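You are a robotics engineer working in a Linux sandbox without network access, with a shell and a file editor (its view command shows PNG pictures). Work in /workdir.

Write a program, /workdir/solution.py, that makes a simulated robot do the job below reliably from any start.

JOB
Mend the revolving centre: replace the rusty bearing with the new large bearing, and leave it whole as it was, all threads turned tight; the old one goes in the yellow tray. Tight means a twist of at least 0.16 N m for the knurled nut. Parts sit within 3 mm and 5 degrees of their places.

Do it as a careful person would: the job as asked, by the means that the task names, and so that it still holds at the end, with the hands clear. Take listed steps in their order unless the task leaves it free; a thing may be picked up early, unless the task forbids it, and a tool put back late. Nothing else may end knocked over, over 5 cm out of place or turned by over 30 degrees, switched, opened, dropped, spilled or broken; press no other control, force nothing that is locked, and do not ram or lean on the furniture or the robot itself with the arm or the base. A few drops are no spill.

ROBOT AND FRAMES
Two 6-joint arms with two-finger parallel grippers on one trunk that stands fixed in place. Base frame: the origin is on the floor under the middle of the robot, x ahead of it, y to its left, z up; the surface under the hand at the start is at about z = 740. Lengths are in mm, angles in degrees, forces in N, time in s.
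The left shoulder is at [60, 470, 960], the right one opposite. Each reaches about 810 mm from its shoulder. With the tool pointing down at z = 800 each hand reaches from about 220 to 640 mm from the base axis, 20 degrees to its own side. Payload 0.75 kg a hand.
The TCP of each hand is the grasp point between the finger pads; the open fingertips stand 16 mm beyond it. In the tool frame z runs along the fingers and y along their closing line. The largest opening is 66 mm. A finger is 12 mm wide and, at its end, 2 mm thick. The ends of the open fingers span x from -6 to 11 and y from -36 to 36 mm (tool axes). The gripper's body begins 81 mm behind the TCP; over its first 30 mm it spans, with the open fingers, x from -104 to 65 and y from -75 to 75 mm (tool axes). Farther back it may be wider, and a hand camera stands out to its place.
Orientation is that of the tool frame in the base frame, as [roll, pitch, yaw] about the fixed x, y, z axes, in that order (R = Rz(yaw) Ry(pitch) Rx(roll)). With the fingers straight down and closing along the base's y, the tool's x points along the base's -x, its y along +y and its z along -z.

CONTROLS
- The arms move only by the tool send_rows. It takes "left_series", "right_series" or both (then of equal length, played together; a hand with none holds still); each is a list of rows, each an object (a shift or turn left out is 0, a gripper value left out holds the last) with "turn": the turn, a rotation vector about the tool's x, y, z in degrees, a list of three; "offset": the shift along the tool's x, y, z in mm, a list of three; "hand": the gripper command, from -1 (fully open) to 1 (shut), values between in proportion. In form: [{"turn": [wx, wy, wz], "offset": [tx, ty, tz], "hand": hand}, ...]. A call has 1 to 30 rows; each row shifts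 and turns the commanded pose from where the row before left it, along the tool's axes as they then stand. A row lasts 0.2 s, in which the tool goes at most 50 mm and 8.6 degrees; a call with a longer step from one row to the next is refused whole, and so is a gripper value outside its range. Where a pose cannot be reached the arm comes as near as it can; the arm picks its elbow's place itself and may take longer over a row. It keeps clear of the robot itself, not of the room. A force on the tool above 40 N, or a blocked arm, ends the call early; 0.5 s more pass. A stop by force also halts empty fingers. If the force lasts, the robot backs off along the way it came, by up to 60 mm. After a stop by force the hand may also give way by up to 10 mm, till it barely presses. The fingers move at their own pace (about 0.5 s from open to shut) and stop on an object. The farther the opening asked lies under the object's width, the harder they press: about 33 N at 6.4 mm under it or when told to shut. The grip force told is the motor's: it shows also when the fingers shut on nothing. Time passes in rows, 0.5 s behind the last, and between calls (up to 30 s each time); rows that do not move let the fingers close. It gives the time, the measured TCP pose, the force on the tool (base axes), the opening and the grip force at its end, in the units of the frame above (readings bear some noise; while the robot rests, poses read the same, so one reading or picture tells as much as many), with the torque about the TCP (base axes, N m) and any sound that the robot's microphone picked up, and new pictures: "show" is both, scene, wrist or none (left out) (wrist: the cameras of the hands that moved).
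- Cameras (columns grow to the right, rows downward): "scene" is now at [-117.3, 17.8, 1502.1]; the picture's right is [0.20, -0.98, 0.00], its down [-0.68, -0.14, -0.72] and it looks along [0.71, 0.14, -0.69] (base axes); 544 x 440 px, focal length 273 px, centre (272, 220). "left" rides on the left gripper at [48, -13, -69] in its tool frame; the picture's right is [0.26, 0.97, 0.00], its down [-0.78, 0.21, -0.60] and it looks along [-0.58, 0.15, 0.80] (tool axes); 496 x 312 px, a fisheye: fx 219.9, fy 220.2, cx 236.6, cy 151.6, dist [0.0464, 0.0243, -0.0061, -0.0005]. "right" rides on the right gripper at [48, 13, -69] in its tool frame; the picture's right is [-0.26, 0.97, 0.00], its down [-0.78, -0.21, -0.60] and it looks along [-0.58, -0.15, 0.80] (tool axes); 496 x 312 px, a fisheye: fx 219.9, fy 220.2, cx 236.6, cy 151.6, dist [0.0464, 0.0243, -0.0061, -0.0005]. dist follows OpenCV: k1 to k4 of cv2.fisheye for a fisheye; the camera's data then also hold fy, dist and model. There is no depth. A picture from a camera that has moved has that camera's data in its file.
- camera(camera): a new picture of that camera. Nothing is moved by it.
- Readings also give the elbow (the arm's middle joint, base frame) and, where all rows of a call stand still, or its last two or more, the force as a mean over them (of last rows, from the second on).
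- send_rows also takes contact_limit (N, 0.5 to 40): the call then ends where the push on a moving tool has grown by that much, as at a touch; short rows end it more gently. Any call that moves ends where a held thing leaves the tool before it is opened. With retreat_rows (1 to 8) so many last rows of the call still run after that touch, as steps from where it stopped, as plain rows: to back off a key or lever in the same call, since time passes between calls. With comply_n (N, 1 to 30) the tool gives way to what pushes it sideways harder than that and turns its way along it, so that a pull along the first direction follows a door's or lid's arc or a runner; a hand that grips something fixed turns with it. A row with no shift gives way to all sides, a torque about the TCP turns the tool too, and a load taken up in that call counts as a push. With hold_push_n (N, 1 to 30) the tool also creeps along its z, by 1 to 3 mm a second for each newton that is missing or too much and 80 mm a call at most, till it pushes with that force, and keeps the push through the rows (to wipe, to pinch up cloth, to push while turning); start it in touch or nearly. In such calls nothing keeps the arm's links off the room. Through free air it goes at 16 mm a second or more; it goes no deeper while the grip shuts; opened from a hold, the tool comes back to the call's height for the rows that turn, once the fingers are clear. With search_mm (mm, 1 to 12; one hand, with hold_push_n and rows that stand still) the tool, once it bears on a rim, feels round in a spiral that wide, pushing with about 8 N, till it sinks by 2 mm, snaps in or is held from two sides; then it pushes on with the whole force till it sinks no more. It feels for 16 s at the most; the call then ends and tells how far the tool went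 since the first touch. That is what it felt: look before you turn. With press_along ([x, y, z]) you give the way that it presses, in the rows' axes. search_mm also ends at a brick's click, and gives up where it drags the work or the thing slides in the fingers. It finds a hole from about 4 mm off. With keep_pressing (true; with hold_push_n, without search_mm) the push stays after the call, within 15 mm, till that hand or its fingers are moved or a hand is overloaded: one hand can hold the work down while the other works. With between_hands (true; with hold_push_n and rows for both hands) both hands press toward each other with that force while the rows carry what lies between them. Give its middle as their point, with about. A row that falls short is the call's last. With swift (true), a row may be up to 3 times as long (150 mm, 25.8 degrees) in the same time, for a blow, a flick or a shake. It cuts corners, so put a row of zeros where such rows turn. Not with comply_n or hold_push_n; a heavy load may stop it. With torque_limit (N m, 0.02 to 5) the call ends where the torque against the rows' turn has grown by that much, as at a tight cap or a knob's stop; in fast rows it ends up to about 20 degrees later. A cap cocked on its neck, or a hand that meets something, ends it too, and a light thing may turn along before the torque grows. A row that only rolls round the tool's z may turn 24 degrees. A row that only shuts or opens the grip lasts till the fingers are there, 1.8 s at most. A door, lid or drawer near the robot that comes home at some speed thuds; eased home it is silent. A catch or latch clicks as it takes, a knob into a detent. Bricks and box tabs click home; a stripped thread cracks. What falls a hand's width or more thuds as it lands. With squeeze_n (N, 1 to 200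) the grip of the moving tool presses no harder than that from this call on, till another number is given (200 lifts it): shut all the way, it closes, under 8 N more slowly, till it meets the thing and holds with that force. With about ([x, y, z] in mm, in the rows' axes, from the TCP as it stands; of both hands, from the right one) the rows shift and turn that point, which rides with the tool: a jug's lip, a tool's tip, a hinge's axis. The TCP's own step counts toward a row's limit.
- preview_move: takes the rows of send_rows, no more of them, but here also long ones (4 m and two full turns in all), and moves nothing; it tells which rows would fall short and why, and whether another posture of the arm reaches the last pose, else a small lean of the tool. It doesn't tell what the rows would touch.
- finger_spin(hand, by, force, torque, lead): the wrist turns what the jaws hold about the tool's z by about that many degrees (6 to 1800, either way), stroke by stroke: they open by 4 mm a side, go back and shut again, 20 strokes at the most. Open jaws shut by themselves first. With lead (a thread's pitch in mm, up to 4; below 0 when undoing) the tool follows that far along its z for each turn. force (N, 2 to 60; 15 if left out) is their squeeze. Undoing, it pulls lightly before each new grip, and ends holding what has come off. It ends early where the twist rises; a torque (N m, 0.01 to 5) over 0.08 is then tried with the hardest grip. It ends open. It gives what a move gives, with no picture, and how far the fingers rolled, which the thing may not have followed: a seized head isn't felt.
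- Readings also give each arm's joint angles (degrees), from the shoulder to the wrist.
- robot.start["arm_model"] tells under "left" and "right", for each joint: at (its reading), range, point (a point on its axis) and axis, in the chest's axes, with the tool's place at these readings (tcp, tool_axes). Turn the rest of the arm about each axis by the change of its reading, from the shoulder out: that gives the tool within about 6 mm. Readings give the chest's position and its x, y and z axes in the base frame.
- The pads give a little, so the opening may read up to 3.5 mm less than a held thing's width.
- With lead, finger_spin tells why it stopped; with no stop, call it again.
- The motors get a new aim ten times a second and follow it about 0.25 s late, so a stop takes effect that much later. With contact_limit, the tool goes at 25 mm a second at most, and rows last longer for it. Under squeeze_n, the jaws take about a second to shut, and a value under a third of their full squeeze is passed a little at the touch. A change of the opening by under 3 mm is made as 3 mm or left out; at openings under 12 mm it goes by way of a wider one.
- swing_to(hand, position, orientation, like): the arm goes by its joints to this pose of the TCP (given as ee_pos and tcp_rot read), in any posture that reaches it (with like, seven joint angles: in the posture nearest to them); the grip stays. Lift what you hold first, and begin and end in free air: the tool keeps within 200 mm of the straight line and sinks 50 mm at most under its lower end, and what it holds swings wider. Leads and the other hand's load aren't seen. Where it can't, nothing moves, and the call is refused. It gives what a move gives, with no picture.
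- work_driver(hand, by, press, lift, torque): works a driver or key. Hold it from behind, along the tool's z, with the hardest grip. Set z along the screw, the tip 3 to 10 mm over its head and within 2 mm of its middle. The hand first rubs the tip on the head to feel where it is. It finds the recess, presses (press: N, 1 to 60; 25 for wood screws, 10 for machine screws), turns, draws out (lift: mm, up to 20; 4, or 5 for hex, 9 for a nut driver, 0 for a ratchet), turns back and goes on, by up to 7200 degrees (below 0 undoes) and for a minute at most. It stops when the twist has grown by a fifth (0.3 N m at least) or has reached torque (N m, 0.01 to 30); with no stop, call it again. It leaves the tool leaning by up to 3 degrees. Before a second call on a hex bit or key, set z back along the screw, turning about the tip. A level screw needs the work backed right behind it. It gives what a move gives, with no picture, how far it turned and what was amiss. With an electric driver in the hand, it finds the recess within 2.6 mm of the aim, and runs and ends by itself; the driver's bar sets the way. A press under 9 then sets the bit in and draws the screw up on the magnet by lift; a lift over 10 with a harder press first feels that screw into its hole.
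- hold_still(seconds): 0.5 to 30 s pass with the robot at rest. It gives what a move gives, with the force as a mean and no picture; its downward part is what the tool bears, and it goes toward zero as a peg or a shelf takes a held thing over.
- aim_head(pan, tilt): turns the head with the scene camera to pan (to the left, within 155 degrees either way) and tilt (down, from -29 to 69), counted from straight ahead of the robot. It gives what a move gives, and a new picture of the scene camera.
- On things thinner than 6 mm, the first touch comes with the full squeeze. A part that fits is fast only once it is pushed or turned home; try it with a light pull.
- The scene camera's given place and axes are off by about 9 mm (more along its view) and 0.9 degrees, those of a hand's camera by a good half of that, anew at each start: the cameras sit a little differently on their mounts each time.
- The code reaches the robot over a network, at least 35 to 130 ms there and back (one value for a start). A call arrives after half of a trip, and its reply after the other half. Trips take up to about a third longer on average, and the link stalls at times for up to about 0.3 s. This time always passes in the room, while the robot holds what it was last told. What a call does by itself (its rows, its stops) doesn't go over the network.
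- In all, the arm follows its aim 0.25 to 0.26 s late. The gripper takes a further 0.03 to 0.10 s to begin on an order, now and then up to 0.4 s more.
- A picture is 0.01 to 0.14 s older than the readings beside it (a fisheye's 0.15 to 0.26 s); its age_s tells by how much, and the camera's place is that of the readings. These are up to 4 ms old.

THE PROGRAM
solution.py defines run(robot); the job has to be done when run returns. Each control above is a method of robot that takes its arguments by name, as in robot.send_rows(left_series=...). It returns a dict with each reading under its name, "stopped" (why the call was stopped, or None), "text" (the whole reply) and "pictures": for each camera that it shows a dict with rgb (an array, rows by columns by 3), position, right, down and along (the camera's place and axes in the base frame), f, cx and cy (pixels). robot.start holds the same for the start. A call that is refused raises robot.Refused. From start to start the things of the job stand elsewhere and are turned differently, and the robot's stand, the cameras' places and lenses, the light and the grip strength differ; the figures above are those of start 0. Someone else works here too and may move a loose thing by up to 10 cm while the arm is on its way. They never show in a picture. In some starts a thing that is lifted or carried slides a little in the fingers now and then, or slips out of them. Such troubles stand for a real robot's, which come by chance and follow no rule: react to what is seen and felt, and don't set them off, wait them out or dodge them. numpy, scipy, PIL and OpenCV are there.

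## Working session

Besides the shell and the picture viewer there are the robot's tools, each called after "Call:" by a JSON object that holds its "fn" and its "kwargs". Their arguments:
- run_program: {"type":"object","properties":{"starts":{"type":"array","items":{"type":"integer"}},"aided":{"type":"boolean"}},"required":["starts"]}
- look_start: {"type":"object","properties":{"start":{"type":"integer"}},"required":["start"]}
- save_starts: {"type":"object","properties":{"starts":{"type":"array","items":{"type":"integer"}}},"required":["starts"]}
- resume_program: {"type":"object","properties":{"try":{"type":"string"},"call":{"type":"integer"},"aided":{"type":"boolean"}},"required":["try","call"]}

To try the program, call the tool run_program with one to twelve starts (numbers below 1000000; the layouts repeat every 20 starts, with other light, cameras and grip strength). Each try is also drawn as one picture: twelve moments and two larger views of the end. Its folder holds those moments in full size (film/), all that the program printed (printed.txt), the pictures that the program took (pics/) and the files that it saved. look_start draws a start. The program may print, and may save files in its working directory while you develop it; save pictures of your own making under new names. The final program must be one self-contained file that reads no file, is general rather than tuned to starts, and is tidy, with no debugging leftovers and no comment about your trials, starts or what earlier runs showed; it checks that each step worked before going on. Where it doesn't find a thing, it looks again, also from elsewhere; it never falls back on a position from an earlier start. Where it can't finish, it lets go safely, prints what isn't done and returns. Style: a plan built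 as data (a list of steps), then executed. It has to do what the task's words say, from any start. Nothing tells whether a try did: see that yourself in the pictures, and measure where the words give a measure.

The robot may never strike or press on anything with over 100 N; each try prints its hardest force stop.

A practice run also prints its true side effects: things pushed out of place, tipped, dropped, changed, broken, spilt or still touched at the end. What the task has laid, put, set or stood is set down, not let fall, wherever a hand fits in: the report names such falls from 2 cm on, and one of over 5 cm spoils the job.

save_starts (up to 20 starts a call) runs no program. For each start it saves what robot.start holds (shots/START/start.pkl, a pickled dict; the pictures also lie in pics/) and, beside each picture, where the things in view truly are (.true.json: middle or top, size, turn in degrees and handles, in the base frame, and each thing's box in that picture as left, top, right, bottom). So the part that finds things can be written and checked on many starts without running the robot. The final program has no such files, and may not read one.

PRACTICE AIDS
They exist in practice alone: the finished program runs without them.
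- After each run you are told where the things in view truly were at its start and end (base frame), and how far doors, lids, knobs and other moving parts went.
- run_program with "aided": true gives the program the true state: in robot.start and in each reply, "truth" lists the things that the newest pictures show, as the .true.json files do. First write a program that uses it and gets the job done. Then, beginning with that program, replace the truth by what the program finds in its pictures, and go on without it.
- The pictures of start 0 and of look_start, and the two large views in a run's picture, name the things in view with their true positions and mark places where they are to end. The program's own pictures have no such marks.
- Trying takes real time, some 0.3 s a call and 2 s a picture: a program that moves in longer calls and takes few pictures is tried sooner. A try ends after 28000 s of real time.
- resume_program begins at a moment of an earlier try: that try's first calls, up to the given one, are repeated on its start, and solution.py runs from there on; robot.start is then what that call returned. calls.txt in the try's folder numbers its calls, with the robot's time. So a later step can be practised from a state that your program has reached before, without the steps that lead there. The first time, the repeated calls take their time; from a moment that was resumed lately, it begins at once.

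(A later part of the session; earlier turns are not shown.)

```bash
cd /workdir; ls -R runs/002_start0 | head -80; cat runs/002_start0/calls.txt; grep -v -E "right_|chest|head" runs/002_start0/printed.txt | head -120
```

```text
runs/002_start0:
calls.txt
film
film.png
pics
printed.txt
solution.py

runs/002_start0/film:
00_0s.png
01_5s.png
02_5s.png
03_12s.png
04_12s.png
05_17s.png
06_17s.png
07_24s.png
08_24s.png
09_30s.png
10_30s.png
11_31s.png

runs/002_start0/pics:
000_left.json
000_left.png
000_right.json
000_right.png
000_scene.json
000_scene.png
003_left.json
003_left.png
006_left.json
006_left.png
010_left.json
010_left.png
013_left.json
013_left.png
017_left.json
017_left.png
020_left.json
020_left.png
024_left.json
024_left.png
027_left.json
027_left.png
030_left.json
030_left.png
034_left.json
034_left.png
037_left.json
037_left.png
041_left.json
041_left.png
1 1.7 s swing_to
2 2.8 s hold_still
3 2.9 s camera
4 3.9 s swing_to
5 5.0 s hold_still
6 5.1 s camera
7 6.4 s swing_to
8 7.5 s hold_still
9 7.5 s camera
10 8.7 s swing_to
11 9.7 s hold_still
12 9.8 s camera
13 11.5 s swing_to
14 12.6 s hold_still
15 12.6 s camera
16 13.8 s swing_to
17 14.8 s hold_still
18 14.9 s camera
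19 16.2 s swing_to
20 17.2 s hold_still
21 17.3 s camera
22 18.7 s swing_to
23 19.8 s hold_still
24 19.8 s camera
25 20.9 s swing_to
26 21.9 s hold_still
27 22.0 s camera
28 23.5 s swing_to
29 24.6 s hold_still
30 24.6 s camera
31 26.2 s swing_to
32 27.2 s hold_still
33 27.3 s camera
34 29.6 s swing_to
35 30.7 s hold_still
36 30.7 s camera
[600, 330, 960] [180.0, 30.000000000000018, 180.0] clock: 1.7
left_ee_pos: [594.5, 329.2, 949.7]
left_tcp_rot: [179.8, 28.5, -179.7]
left_ft_force: [-4.3, 0.6, 0.1]
left_moment: [-0.01, 0.04, 0.06]
left_opening: 65.9
left_grip_force: 0.0
left_joint angles: [17.9, 23.5, 0.0, 83.2, -12.1, 46.8, 24.4]
left_elbow: [226.0, 416.2, 1210.8]
[560, 340, 920] [180.0, 30.000000000000018, 180.0] clock: 3.9
left_ee_pos: [557.9, 342.1, 902.6]
left_tcp_rot: [179.2, 28.0, 179.8]
left_ft_force: [4.6, -0.9, -1.2]
left_moment: [0.0, 0.03, -0.04]
left_opening: 65.9
left_grip_force: 0.1
left_joint angles: [17.9, 20.4, 0.0, 97.8, -15.3, 36.3, 28.1]
left_elbow: [213.0, 420.8, 1221.1]
[600, 226, 960] [180.0, 30.000000000000018, 180.0] clock: 6.4
left_ee_pos: [595.5, 228.7, 946.9]
left_tcp_rot: [179.0, 28.5, 179.2]
left_ft_force: [-4.5, 2.9, -0.2]
left_moment: [-0.03, -0.03, -0.01]
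left_opening: 65.9
left_grip_force: 0.1
left_joint angles: [28.9, 31.9, 0.0, 69.7, -17.1, 54.4, 35.4]
left_elbow: [243.0, 368.9, 1182.9]
[560, 236, 920] [180.0, 30.000000000000018, 180.0] clock: 8.7
left_ee_pos: [558.9, 239.8, 900.3]
left_tcp_rot: [178.6, 28.0, 179.4]
left_ft_force: [4.3, -2.6, -1.0]
left_moment: [-0.02, 0.03, -0.04]
left_opening: 65.9
left_grip_force: 0.1
left_joint angles: [30.0, 28.0, 0.0, 85.7, -21.2, 44.2, 42.1]
left_elbow: [226.9, 372.9, 1197.0]
[600, 120, 960] [180.0, 30.000000000000018, 180.0] clock: 11.5
left_ee_pos: [598.1, 123.8, 946.0]
left_tcp_rot: [179.0, 28.8, 179.9]
left_ft_force: [-5.9, 5.4, -1.7]
left_moment: [0.01, -0.07, 0.02]
left_opening: 65.9
left_grip_force: 0.1
left_joint angles: [38.3, 48.2, 0.0, 40.8, -19.4, 69.4, 41.8]
left_elbow: [266.8, 307.0, 1115.8]
[470, 140, 960] [180.0, 0.0, 180.0] clock: 13.8
left_ee_pos: [472.6, 142.3, 940.0]
left_tcp_rot: [178.4, -1.3, -179.4]
left_ft_force: [5.3, -4.5, 1.1]
left_moment: [0.02, -0.04, 0.03]
left_opening: 65.9
left_grip_force: 0.1
left_joint angles: [38.6, 38.8, 0.0, 54.4, -0.4, 88.8, 39.2]
left_elbow: [243.0, 324.3, 1157.1]
[530, 140, 930] [180.0, 0.0, 180.0] clock: 16.2
left_ee_pos: [526.2, 140.8, 919.2]
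left_tcp_rot: [178.9, -1.2, -179.8]
left_ft_force: [-7.0, 3.3, -1.3]
left_moment: [-0.02, -0.05, 0.06]
left_opening: 65.9
left_grip_force: 0.1
left_joint angles: [35.3, 54.2, 0.0, 29.7, -0.2, 97.7, 35.4]
left_elbow: [287.0, 309.1, 1087.0]
[470, 140, 930] [180.0, 0.0, 180.0] clock: 18.7
left_ee_pos: [470.6, 143.8, 910.1]
left_tcp_rot: [178.4, -1.6, 180.0]
left_ft_force: [5.6, -4.2, 1.1]
left_moment: [0.04, 0.03, -0.04]
left_opening: 65.9
left_grip_force: 0.1
left_joint angles: [38.6, 39.3, 0.0, 59.3, -0.2, 83.8, 38.6]
left_elbow: [244.2, 323.0, 1154.9]
[450, 140, 860] [180.0, 0.0, 180.0] clock: 20.9
left_ee_pos: [449.4, 144.5, 846.2]
left_tcp_rot: [178.7, -1.2, -180.0]
left_ft_force: [2.2, -3.5, -0.8]
left_moment: [0.03, 0.06, -0.05]
left_opening: 65.9
left_grip_force: 0.1
left_joint angles: [40.0, 38.9, 0.0, 72.6, -0.3, 70.3, 40.0]
left_elbow: [240.0, 319.0, 1156.1]
[450, 140, 830] [180.0, 30.000000000000018, 180.0] clock: 23.5
left_ee_pos: [447.9, 145.7, 813.1]
left_tcp_rot: [178.3, 28.6, 179.7]
left_ft_force: [3.0, -2.7, -1.8]
left_moment: [0.02, -0.01, 0.01]
left_opening: 65.9
left_grip_force: 0.0
left_joint angles: [48.4, 32.3, 0.0, 97.7, -37.9, 37.6, 76.5]
left_elbow: [200.0, 312.0, 1182.1]
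[450, 140, 800] [180.0, 45.00000000000003, 180.0] clock: 26.2
left_ee_pos: [450.8, 143.5, 795.8]
left_tcp_rot: [179.6, 44.5, -179.9]
left_ft_force: [0.2, -0.5, 1.2]
left_moment: [0.04, 0.03, -0.04]
left_opening: 65.9
left_grip_force: 0.1
left_joint angles: [52.6, 35.5, 0.0, 105.0, -76.8, 35.3, 117.3]
left_elbow: [195.2, 293.0, 1170.0]
[450, 140, 950] [180.0, 0.0, 180.0] clock: 29.6
left_ee_pos: [444.3, 140.4, 927.5]
left_tcp_rot: [178.0, -2.0, 179.9]
left_ft_force: [0.7, -0.4, -1.2]
left_moment: [0.06, -0.02, 0.07]
left_opening: 65.9
left_grip_force: 0.0
left_joint angles: [40.7, 34.7, 0.0, 64.1, -0.2, 84.1, 40.6]
left_elbow: [227.0, 327.0, 1172.9]
refused it found no way there; nothing moved
refused it found no way there; nothing moved
refused it found no way there; nothing moved
```

View /workdir/runs/002_start0/film.png

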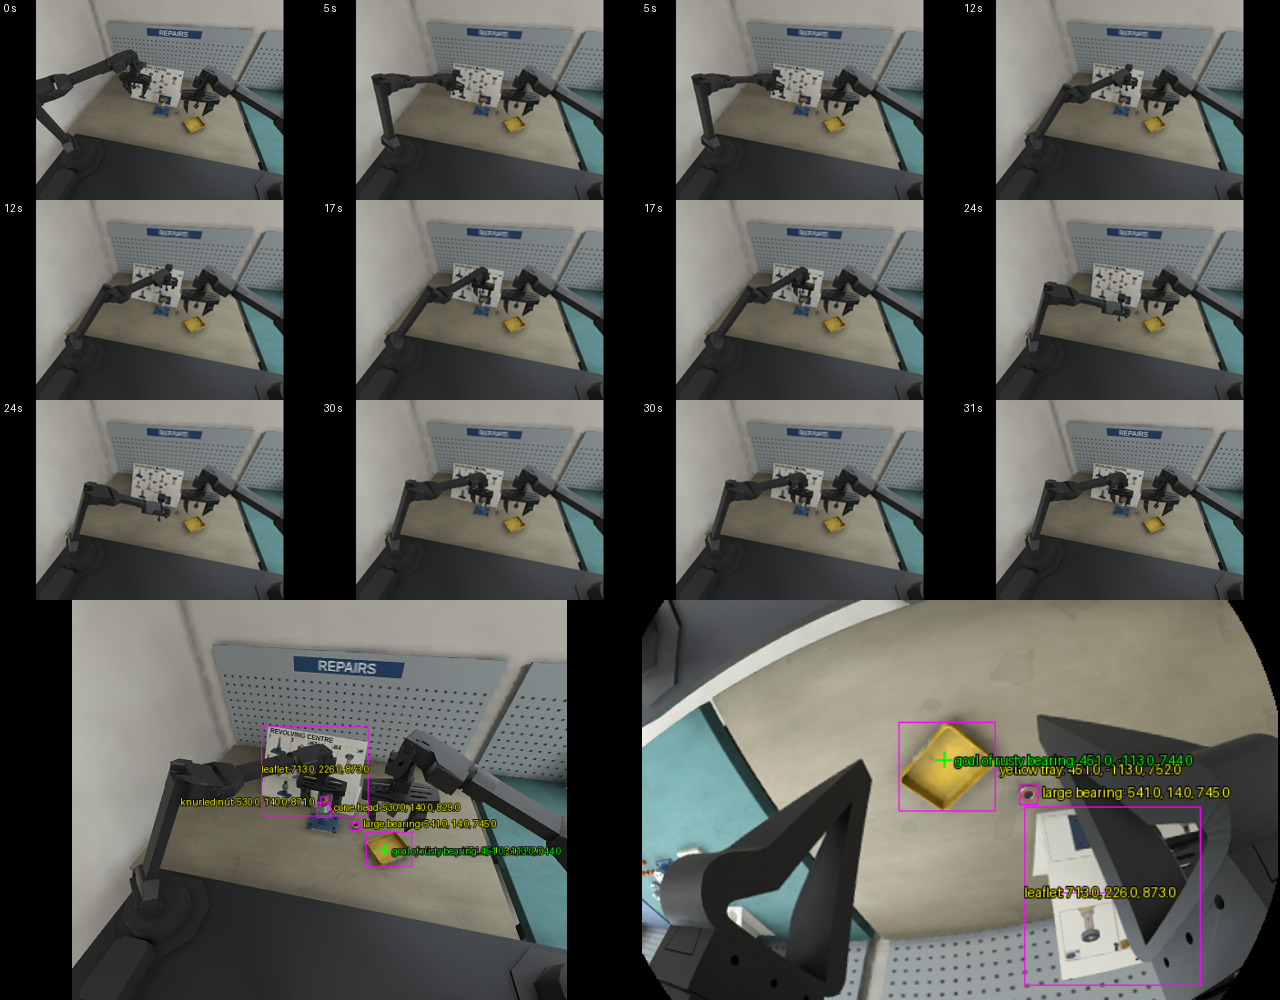

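```bash
cd /workdir; cat > dev/mont.py <<'EOF'
import sys
from PIL import Image, ImageDraw
def mont(files,out,cols=2,scale=1.0,rot=0,crop=None):
    ims=[]
    for f in files:
        m=Image.open(f).convert('RGB')
        if crop: m=m.crop(crop)
        if rot: m=m.rotate(rot,expand=True)
        m=m.resize((int(m.width*scale),int(m.height*scale)),Image.BICUBIC)
        ImageDraw.Draw(m).text((4,4),'/'.join(f.split('/')[-3::2]),fill=(255,255,0))
        ims.append(m)
    w=max(m.width for m in ims);h=max(m.height for m in ims)
    rows=(len(ims)+cols-1)//cols
    W=Image.new('RGB',(w*cols,h*rows))
    for i,m in enumerate(ims): W.paste(m,((i%cols)*w,(i//cols)*h))
    W.save(out)
if __name__=='__main__':
    import argparse
    a=argparse.ArgumentParser();a.add_argument('files',nargs='+');a.add_argument('-o',default='/workdir/pics/m.png');a.add_argument('-c',type=int,default=2);a.add_argument('-s',type=float,default=1);a.add_argument('-r',type=int,default=0);a.add_argument('--crop',type=int,nargs=4)
    a=a.parse_args();mont(a.files,a.o,a.c,a.s,a.r,a.crop)
EOF
P=runs/002_start0/pics; python3 dev/mont.py $P/003_left.png $P/006_left.png $P/010_left.png $P/013_left.png $P/017_left.png $P/020_left.png -s 1.7 -r 180 -o pics/m1.png;  python3 dev/mont.py $P/024_left.png $P/027_left.png $P/030_left.png $P/034_left.png $P/037_left.png $P/041_left.png -s 1.7 -r 180 -o pics/m2.png
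```

```text
(no output)
```

View /workdir/pics/m1.png

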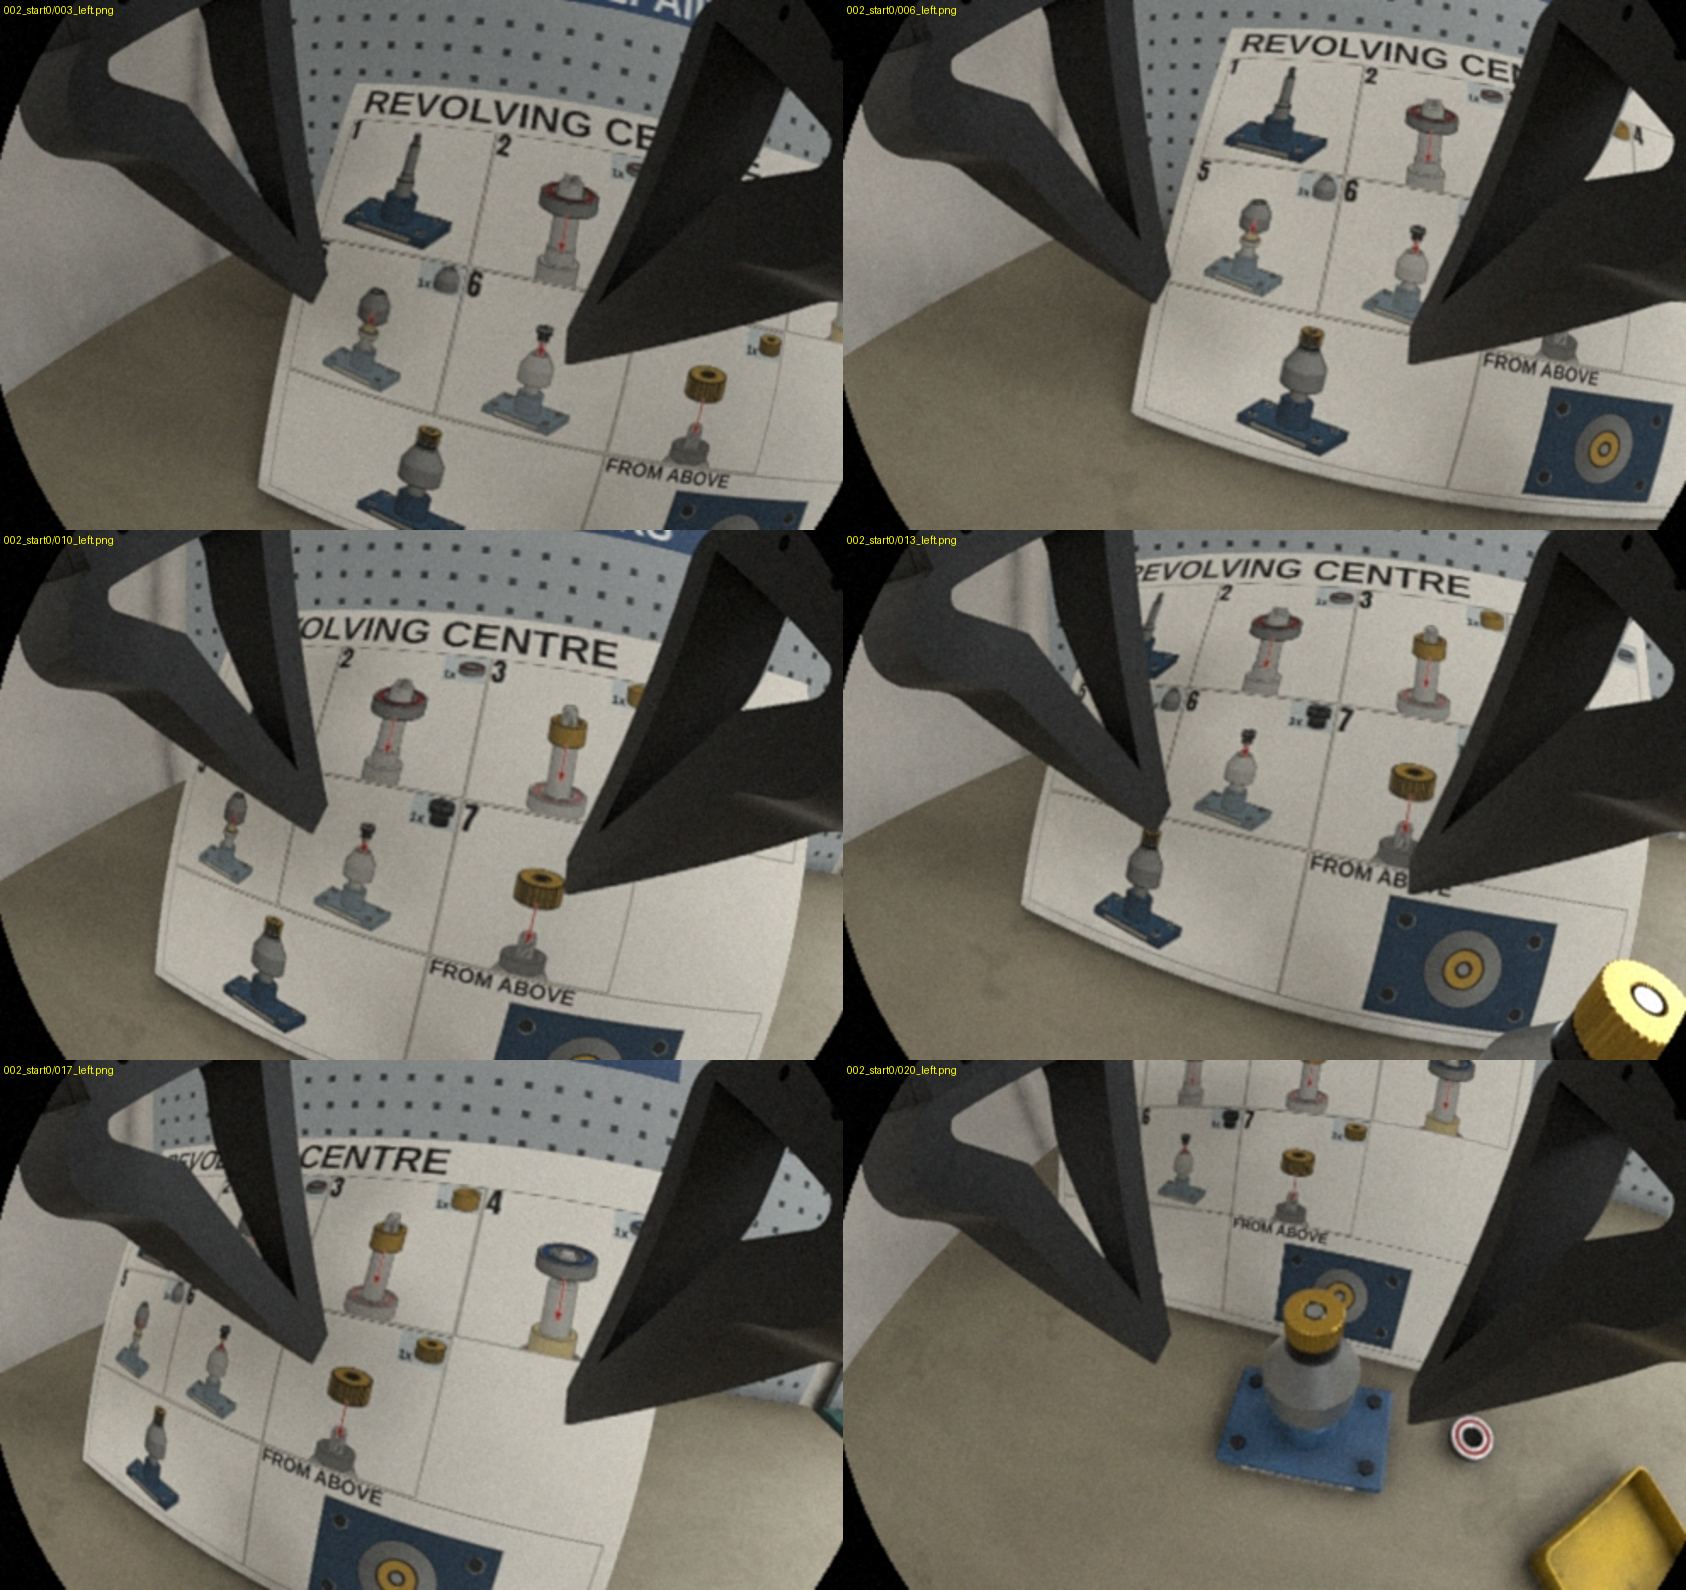

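View /workdir/pics/m2.png

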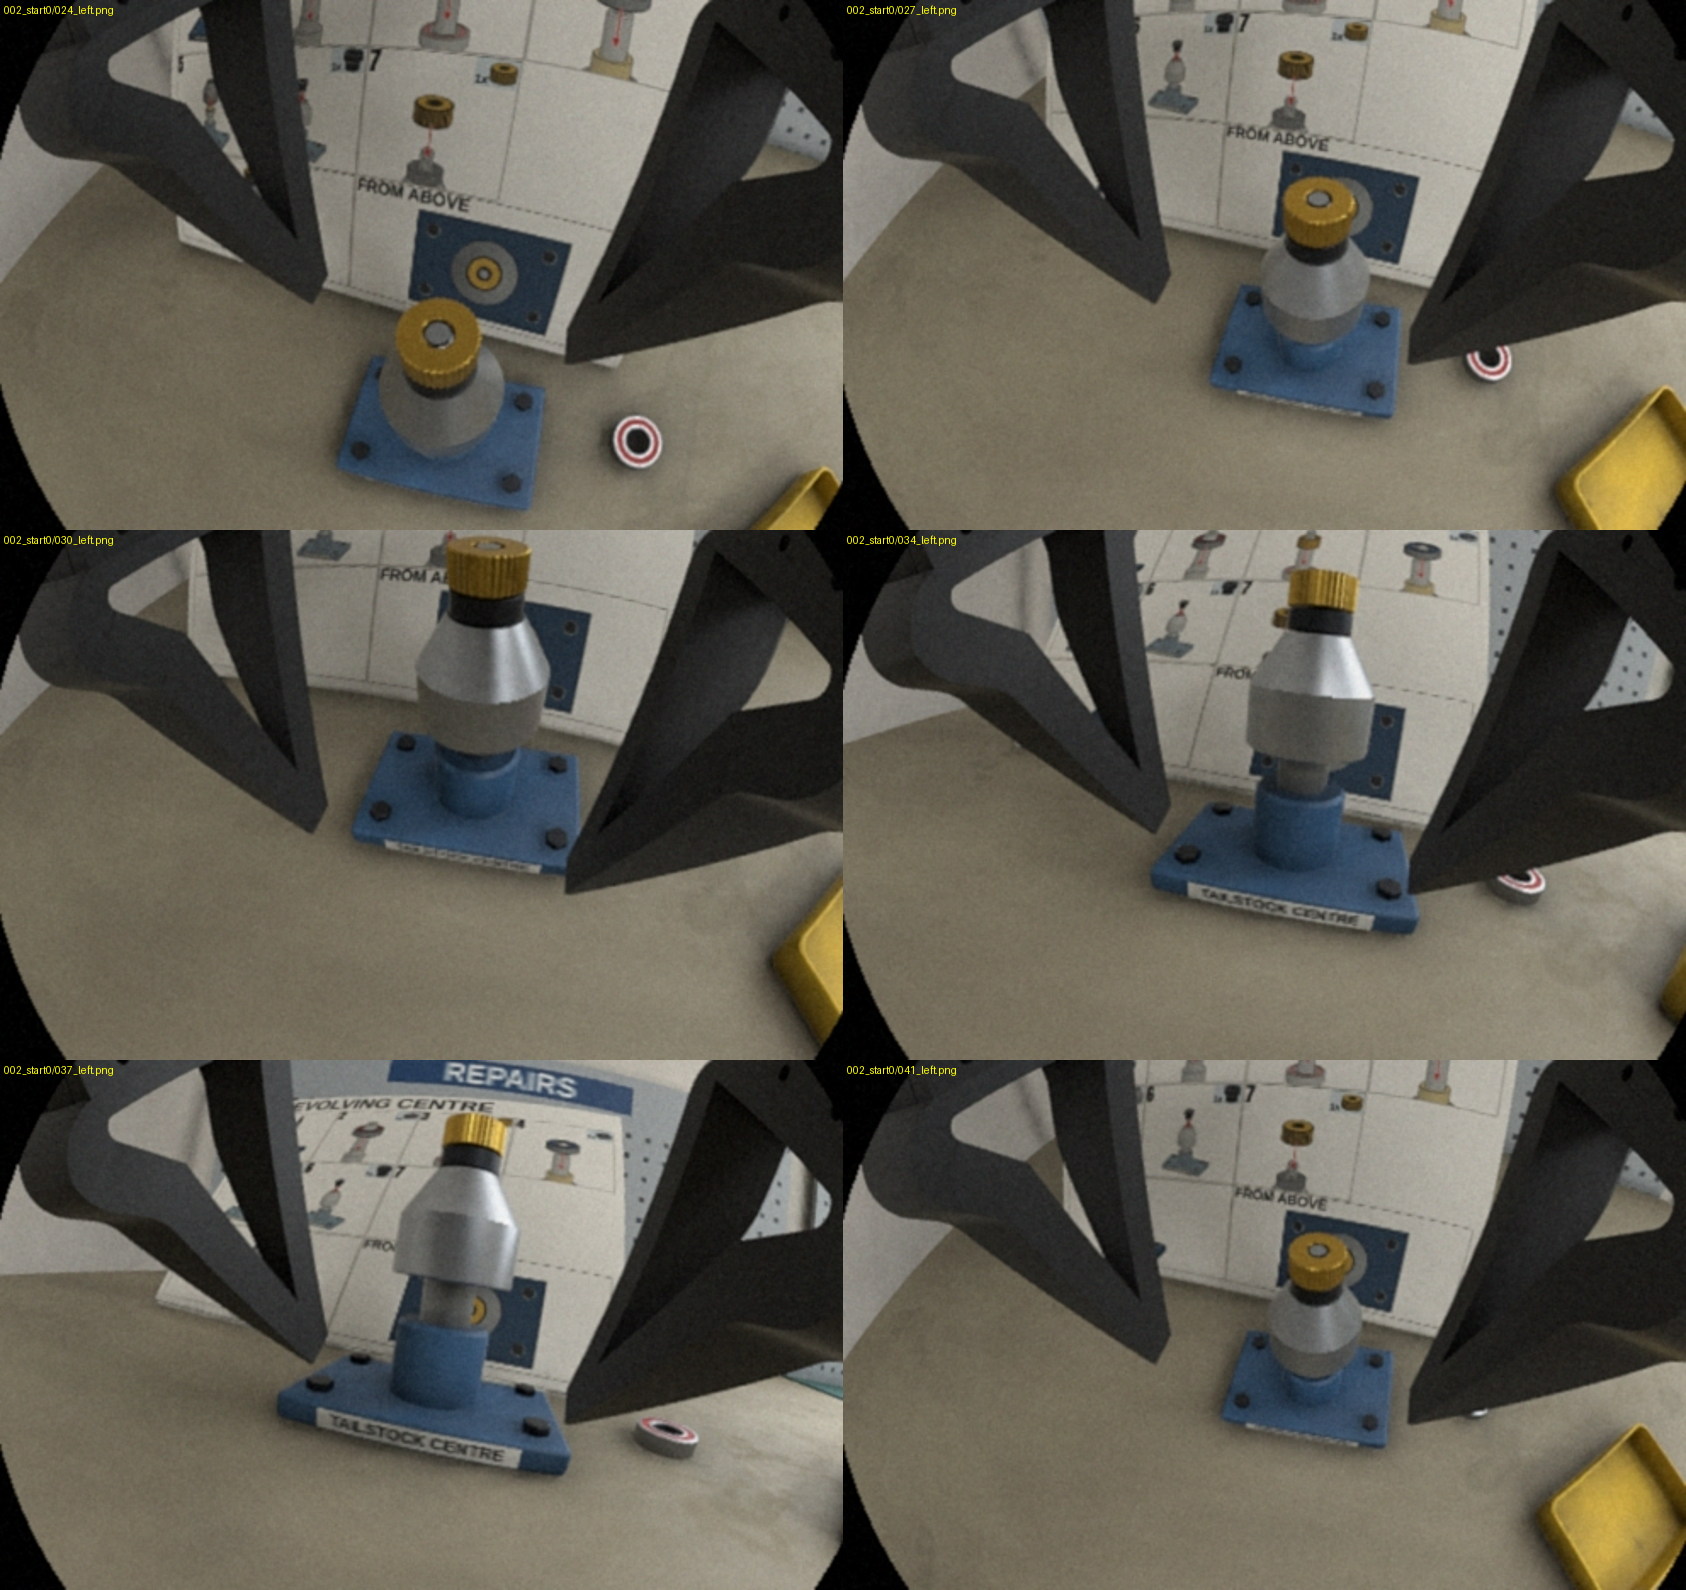

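```bash
cd /workdir
python3 -c "
import pickle,numpy as np
from scipy.spatial.transform import Rotation as Rot
np.set_printoptions(precision=3,suppress=True)
for s in range(8):
    d=pickle.load(open(f'shots/{s}/start.pkl','rb'))
    for h in ['left','right']:
        R=Rot.from_euler('xyz',d[h+'_tcp_rot'],degrees=True).as_matrix();p=np.array(d[h+'_ee_pos']);c=d['pictures'][h]
        print(s,h,R.T@(c['position']-p),R.T@c['right'],R.T@c['along'],c['f'],c['fy'],c['cx'],c['cy'],c['dist'],c['rgb'].shape)
for s in range(3):
  d=pickle.load(open(f'shots/{s}/start.pkl','rb'))
  for h in ['left','right']:
    m=d['arm_model'][h];P=np.array(m['point'])
    print(np.linalg.norm(P[3]-P[1]),np.linalg.norm(P[5]-P[3]),np.linalg.norm(np.array(m['tcp'])-P[5]),P[1], np.array(m['tcp'])+d['chest position']-d[h+'_ee_pos'])
"
python3 dev/mont.py shots/{0,1,2,3,4,5}/pics/000_left.png shots/{0,1,2,3,4,5}/pics/000_right.png -c 3 -o pics/m1.png
```

```text
0 left [ 47.871 -13.112 -69.546] [ 0.256  0.967 -0.   ] [-0.575  0.152  0.803] 219.9 220.2 236.6 151.6 [ 0.046  0.024 -0.006 -0.001] (312, 496, 3)
0 right [ 47.535  12.315 -69.437] [-0.256  0.967 -0.   ] [-0.575 -0.152  0.804] 219.9 220.2 236.6 151.6 [ 0.046  0.024 -0.006 -0.001] (312, 496, 3)
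1 left [ 47.802 -12.973 -69.534] [0.257 0.966 0.001] [-0.577  0.153  0.802] 219.9 220.2 236.6 151.6 [ 0.046  0.024 -0.006 -0.001] (312, 496, 3)
1 right [ 47.753  12.398 -69.373] [-0.255  0.967  0.001] [-0.578 -0.153  0.801] 219.9 220.2 236.6 151.6 [ 0.046  0.024 -0.006 -0.001] (312, 496, 3)
2 left [ 47.804 -13.013 -69.492] [ 0.257  0.966 -0.001] [-0.575  0.153  0.803] 219.9 220.2 236.6 151.6 [ 0.046  0.024 -0.006 -0.001] (312, 496, 3)
2 right [ 48.097  12.264 -69.036] [-0.255  0.967  0.001] [-0.576 -0.153  0.803] 219.9 220.2 236.6 151.6 [ 0.046  0.024 -0.006 -0.001] (312, 496, 3)
3 left [ 47.771 -12.115 -69.43 ] [ 0.256  0.967 -0.002] [-0.577  0.154  0.802] 219.9 220.2 236.6 151.6 [ 0.046  0.024 -0.006 -0.001] (312, 496, 3)
3 right [ 44.611  12.067 -64.627] [-0.256  0.967 -0.001] [-0.577 -0.152  0.802] 219.9 220.2 236.6 151.6 [ 0.046  0.024 -0.006 -0.001] (312, 496, 3)
4 left [ 47.555 -12.484 -69.948] [ 0.256  0.967 -0.001] [-0.577  0.153  0.802] 219.9 220.2 236.6 151.6 [ 0.046  0.024 -0.006 -0.001] (312, 496, 3)
4 right [ 47.478  12.832 -69.56 ] [-0.256  0.967 -0.   ] [-0.577 -0.152  0.803] 219.9 220.2 236.6 151.6 [ 0.046  0.024 -0.006 -0.001] (312, 496, 3)
5 left [ 47.551 -12.79  -69.747] [ 0.256  0.967 -0.001] [-0.577  0.153  0.802] 219.9 220.2 236.6 151.6 [ 0.046  0.024 -0.006 -0.001] (312, 496, 3)
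5 right [ 47.375  12.858 -69.143] [-0.256  0.967 -0.001] [-0.577 -0.152  0.803] 219.9 220.2 236.6 151.6 [ 0.046  0.024 -0.006 -0.001] (312, 496, 3)
6 left [ 48.108 -12.292 -69.796] [ 0.256  0.967 -0.002] [-0.577  0.154  0.802] 219.9 220.2 236.6 151.6 [ 0.046  0.024 -0.006 -0.001] (312, 496, 3)
6 right [ 48.326  12.831 -69.125] [-0.257  0.966 -0.   ] [-0.577 -0.153  0.802] 219.9 220.2 236.6 151.6 [ 0.046  0.024 -0.006 -0.001] (312, 496, 3)
7 left [ 48.646 -12.775 -69.361] [0.253 0.967 0.001] [-0.578  0.15   0.802] 219.9 220.2 236.6 151.6 [ 0.046  0.024 -0.006 -0.001] (312, 496, 3)
7 right [ 48.122  12.358 -69.261] [-0.258  0.966  0.   ] [-0.576 -0.154  0.803] 219.9 220.2 236.6 151.6 [ 0.046  0.024 -0.006 -0.001] (312, 496, 3)
305.89084654497265 299.9628143620472 199.7468898381149 [ 60. 470.   0.] [ 0.3 -0.2  0.2]
305.868942522774 300.0183661044771 199.74331027596395 [  60. -470.    0.] [0.2 0.  0.3]
305.87025026962004 300.01829944188404 199.7423089883563 [ 60. 470.   0.] [-0.   0.2  0. ]
305.84533673083854 300.01248307362147 199.75372336955326 [  60. -470.    0.] [-0.1  0.1  0.1]
305.8557503137713 300.0008166655551 199.73429850679125 [ 60. 470.   0.] [0.  0.1 0. ]
305.8907321250515 299.98148276185316 199.7468898381149 [  60. -470.    0.] [-0.2  0.  -0.1]
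```

View /workdir/pics/m1.png

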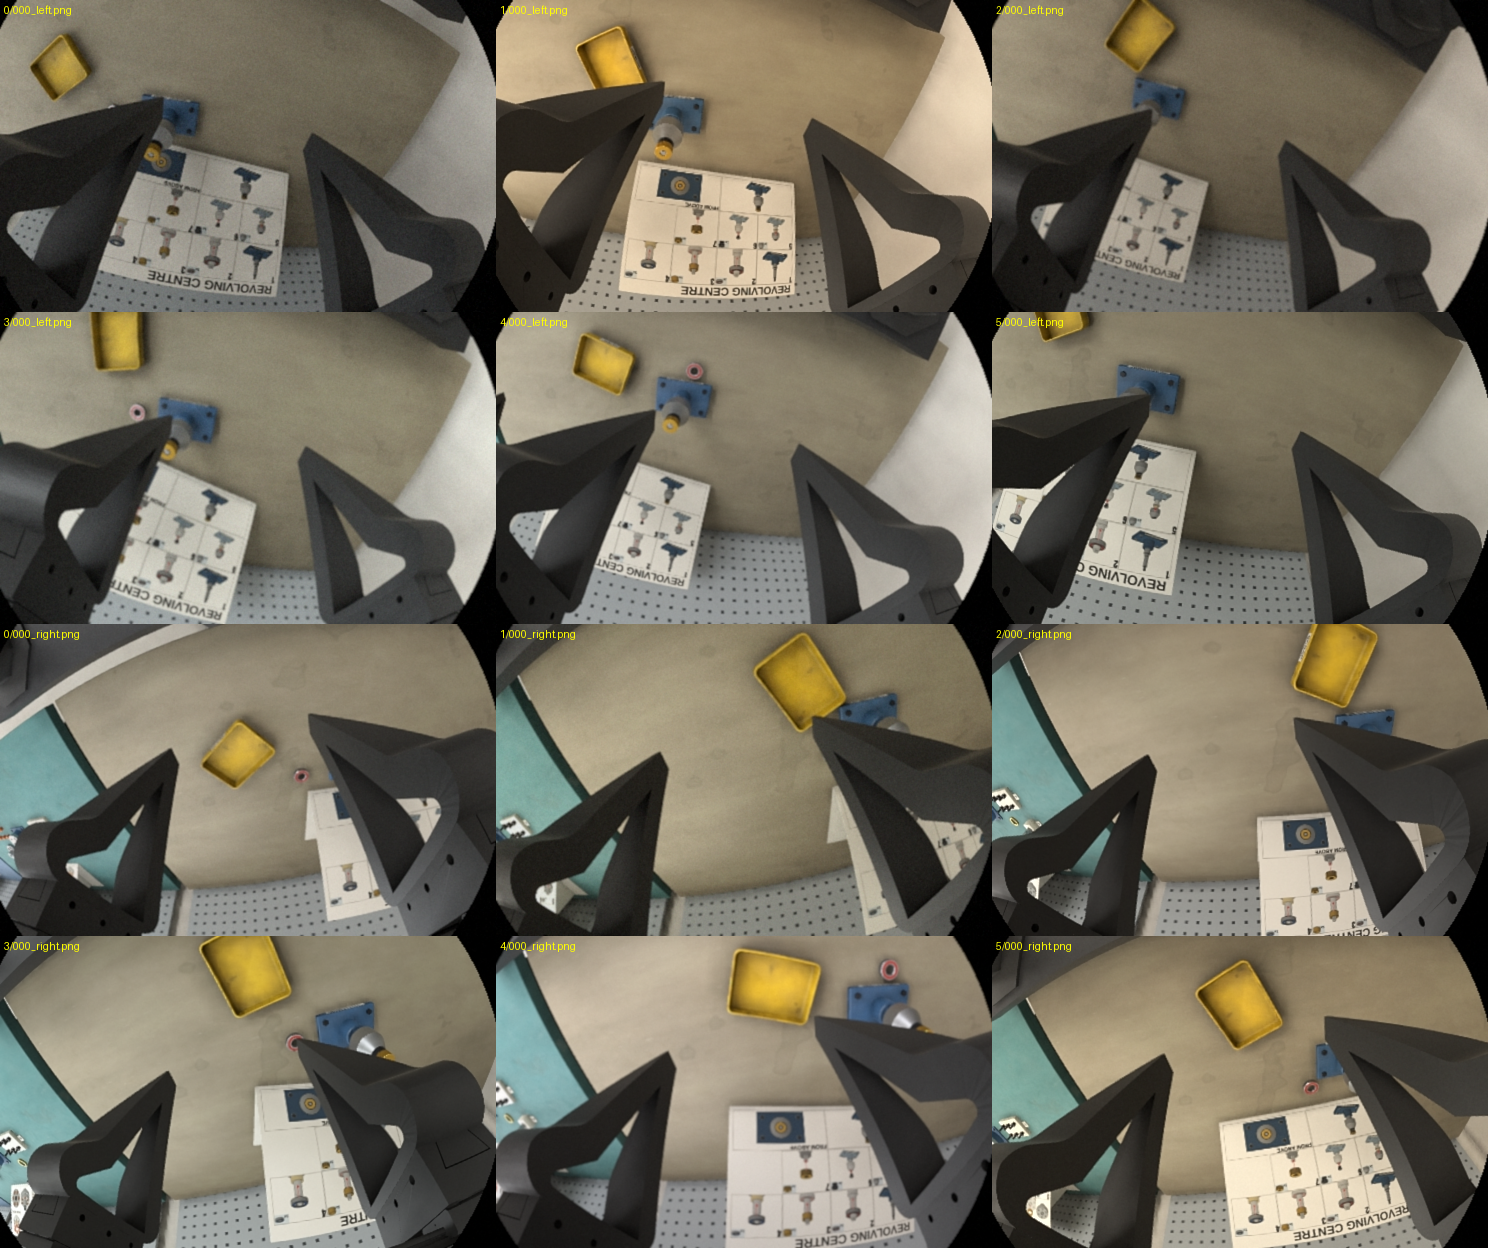

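```bash
cd /workdir; cat > solution.py <<'EOF'
import numpy as np, pickle
from scipy.spatial.transform import Rotation as Rot
def R_of(rpy): return Rot.from_euler('xyz',rpy,degrees=True).as_matrix()
def rpy_of(R): return Rot.from_matrix(R).as_euler('xyz',degrees=True).tolist()
DOWN=np.diag([-1.,1,-1])
def run(robot):
    log=[]
    def show(tag,r):
        print(tag,r['clock'],r['left_ee_pos'],r['left_tcp_rot'],r['left_joint angles'],r['left_ft_force'],r['left_opening'],r['stopped'])
        log.append((tag,r))
    r=robot.swing_to(hand='left',position=[440,140,930],orientation=[180,0,180]);show('swing',r)
    r=robot.hold_still(seconds=1);show('hold',r)
    r=robot.hold_still(seconds=5);show('hold',r)
    r=robot.send_rows(left_series=[{}]);show('zero',r);print(r['text']);print(r.keys())
    r=robot.send_rows(left_series=[{}]);show('zero',r)
    print(robot.preview_move(left_series=[{'offset':[-300,0,0]}]))
    print(robot.preview_move(left_series=[{'offset':[0,0,0]}]))
    for ax in range(3):
        for sgn,n in ((1,8),(-1,14),(1,6)):
            for i in range(n):
                o=[0,0,0];o[ax]=2*sgn
                r=robot.send_rows(left_series=[{'offset':o}]);show(str(o),r)
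    for ax in range(3):
        for sgn,n in ((1,4),(-1,8),(1,4)):
            for i in range(n):
                o=[0,0,0];o[ax]=1*sgn
                r=robot.send_rows(left_series=[{'turn':o}]);show('t'+str(o),r)
    pickle.dump(log,open('log.pkl','wb'))
EOF
```

```text
(no output)
```

Call:
{"fn": "run_program", "kwargs": {"starts": [0]}}

```text
start 0: the program ran to its end; ended at 114 s after 139 calls; force stops 0; side effects: none; picture: runs/003_start0/film.png
truly, at the start (base frame, mm): large bearing middle [541.0, 14.0, 745.0], turned 93.0 degrees; cone head middle [530.0, 140.0, 829.0], turned -90.0 degrees; flanged collar middle [530.0, 140.0, 852.0], turned -90.0 degrees; knurled nut middle [530.0, 140.0, 871.0], turned -90.0 degrees; scrap tray top [451.0, -113.0, 744.0], turned -55.0 degrees; yellow tray middle [451.0, -113.0, 752.0], turned -55.0 degrees; leaflet middle [713.0, 226.0, 873.0], turned -96.0 degrees
truly, at the end (base frame, mm): large bearing middle [541.0, 14.0, 745.0], turned 93.0 degrees; cone head middle [530.0, 140.0, 829.0], turned -90.0 degrees; flanged collar middle [530.0, 140.0, 852.0], turned -90.0 degrees; knurled nut middle [530.0, 140.0, 871.0], turned -90.0 degrees; scrap tray top [451.0, -113.0, 744.0], turned -55.0 degrees; leaflet middle [713.0, 226.0, 873.0], turned -96.0 degrees; yellow tray middle [451.0, -113.0, 752.0], turned -55.0 degrees
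 42.3] [-0.8, 0.5, -0.8] 65.9 None
t[0, 1, 0] 99.3 [435.9, 142.7, 917.4] [178.7, 0.9, -179.9] [41.7, 31.4, 0.0, 71.7, -1.6, 77.2, 42.1] [-3.2, 2.6, 0.1] 65.9 None
t[0, 1, 0] 100.1 [434.8, 140.8, 920.6] [178.9, 0.1, 179.8] [41.6, 31.7, 0.0, 70.6, -0.9, 78.4, 41.6] [-4.4, 3.6, -0.2] 65.9 None
t[0, 1, 0] 100.9 [434.8, 141.1, 920.3] [178.9, -0.7, 179.8] [41.4, 32.1, 0.0, 70.0, -0.3, 79.3, 41.2] [-4.8, 2.8, -0.7] 65.9 None
t[0, 0, 1] 101.7 [434.2, 140.9, 921.1] [178.8, -1.1, 179.2] [41.4, 32.2, 0.0, 69.6, -0.2, 79.8, 40.6] [-4.1, 3.1, -0.8] 65.9 None
t[0, 0, 1] 102.5 [435.2, 140.2, 921.0] [179.0, -0.8, 178.0] [41.4, 32.2, 0.0, 69.6, -0.2, 79.5, 39.4] [-2.3, 2.4, -0.3] 65.9 None
t[0, 0, 1] 103.2 [434.8, 140.2, 920.7] [179.0, -1.1, 177.0] [41.4, 32.4, 0.0, 69.3, -0.1, 79.8, 38.3] [-4.8, 3.4, -1.3] 65.9 None
t[0, 0, 1] 104.1 [436.1, 138.9, 920.9] [179.3, -0.8, 175.9] [41.4, 32.4, 0.0, 69.3, 0.0, 79.3, 37.2] [0.0, -1.9, 0.5] 65.9 None
t[0, 0, -1] 104.9 [435.8, 139.3, 920.9] [179.4, -1.0, 176.1] [41.3, 32.4, 0.0, 69.3, 0.2, 79.5, 37.2] [-0.2, 1.1, 0.3] 65.9 None
t[0, 0, -1] 105.7 [436.6, 139.0, 920.7] [179.5, -0.8, 177.2] [41.3, 32.4, 0.0, 69.4, 0.2, 79.2, 38.4] [-0.1, 0.0, 0.4] 65.9 None
t[0, 0, -1] 106.5 [435.2, 140.5, 920.8] [179.1, -1.3, 178.2] [41.2, 32.4, 0.0, 69.3, 0.1, 79.9, 39.4] [-1.4, 1.4, 1.0] 65.9 None
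t[0, 0, -1] 107.2 [435.6, 140.7, 920.6] [179.0, -1.1, 179.2] [41.2, 32.4, 0.0, 69.3, 0.0, 79.8, 40.4] [-0.3, 0.5, 0.2] 65.9 None
t[0, 0, -1] 108.0 [435.8, 140.9, 920.6] [178.9, -1.0, -179.8] [41.2, 32.4, 0.0, 69.3, -0.1, 79.8, 41.4] [-3.3, 2.5, -0.1] 65.9 None
t[0, 0, -1] 108.8 [436.1, 141.1, 920.6] [178.9, -1.0, -178.8] [41.2, 32.4, 0.0, 69.3, -0.2, 79.8, 42.4] [-1.7, 1.3, 1.1] 65.9 None
t[0, 0, -1] 109.6 [436.0, 140.5, 920.5] [179.0, -1.0, -177.7] [41.2, 32.4, 0.0, 69.3, 0.0, 79.7, 43.5] [-2.0, 1.3, -0.5] 65.9 None
t[0, 0, -1] 110.3 [436.2, 140.8, 920.6] [179.0, -0.9, -176.8] [41.2, 32.4, 0.0, 69.3, -0.1, 79.7, 44.4] [-0.5, 0.8, 0.6] 65.9 None
t[0, 0, 1] 111.1 [436.5, 141.1, 920.6] [178.9, -0.8, -176.8] [41.2, 32.4, 0.0, 69.3, -0.2, 79.7, 44.4] [-1.9, 1.9, -0.2] 65.9 None
t[0, 0, 1] 112.0 [436.1, 140.9, 920.7] [179.0, -1.0, -177.8] [41.2, 32.4, 0.0, 69.3, 0.0, 79.7, 43.3] [0.9, -0.4, 1.5] 65.9 None
t[0, 0, 1] 112.8 [436.1, 140.3, 920.6] [179.1, -1.0, -178.9] [41.2, 32.4, 0.0, 69.3, 0.1, 79.6, 42.3] [-2.0, 1.4, -0.2] 65.9 None
t[0, 0, 1] 113.5 [436.3, 140.7, 920.6] [179.1, -1.0, -179.7] [41.2, 32.4, 0.0, 69.3, 0.0, 79.6, 41.4] [-0.4, 0.1, 0.2] 65.9 None
```

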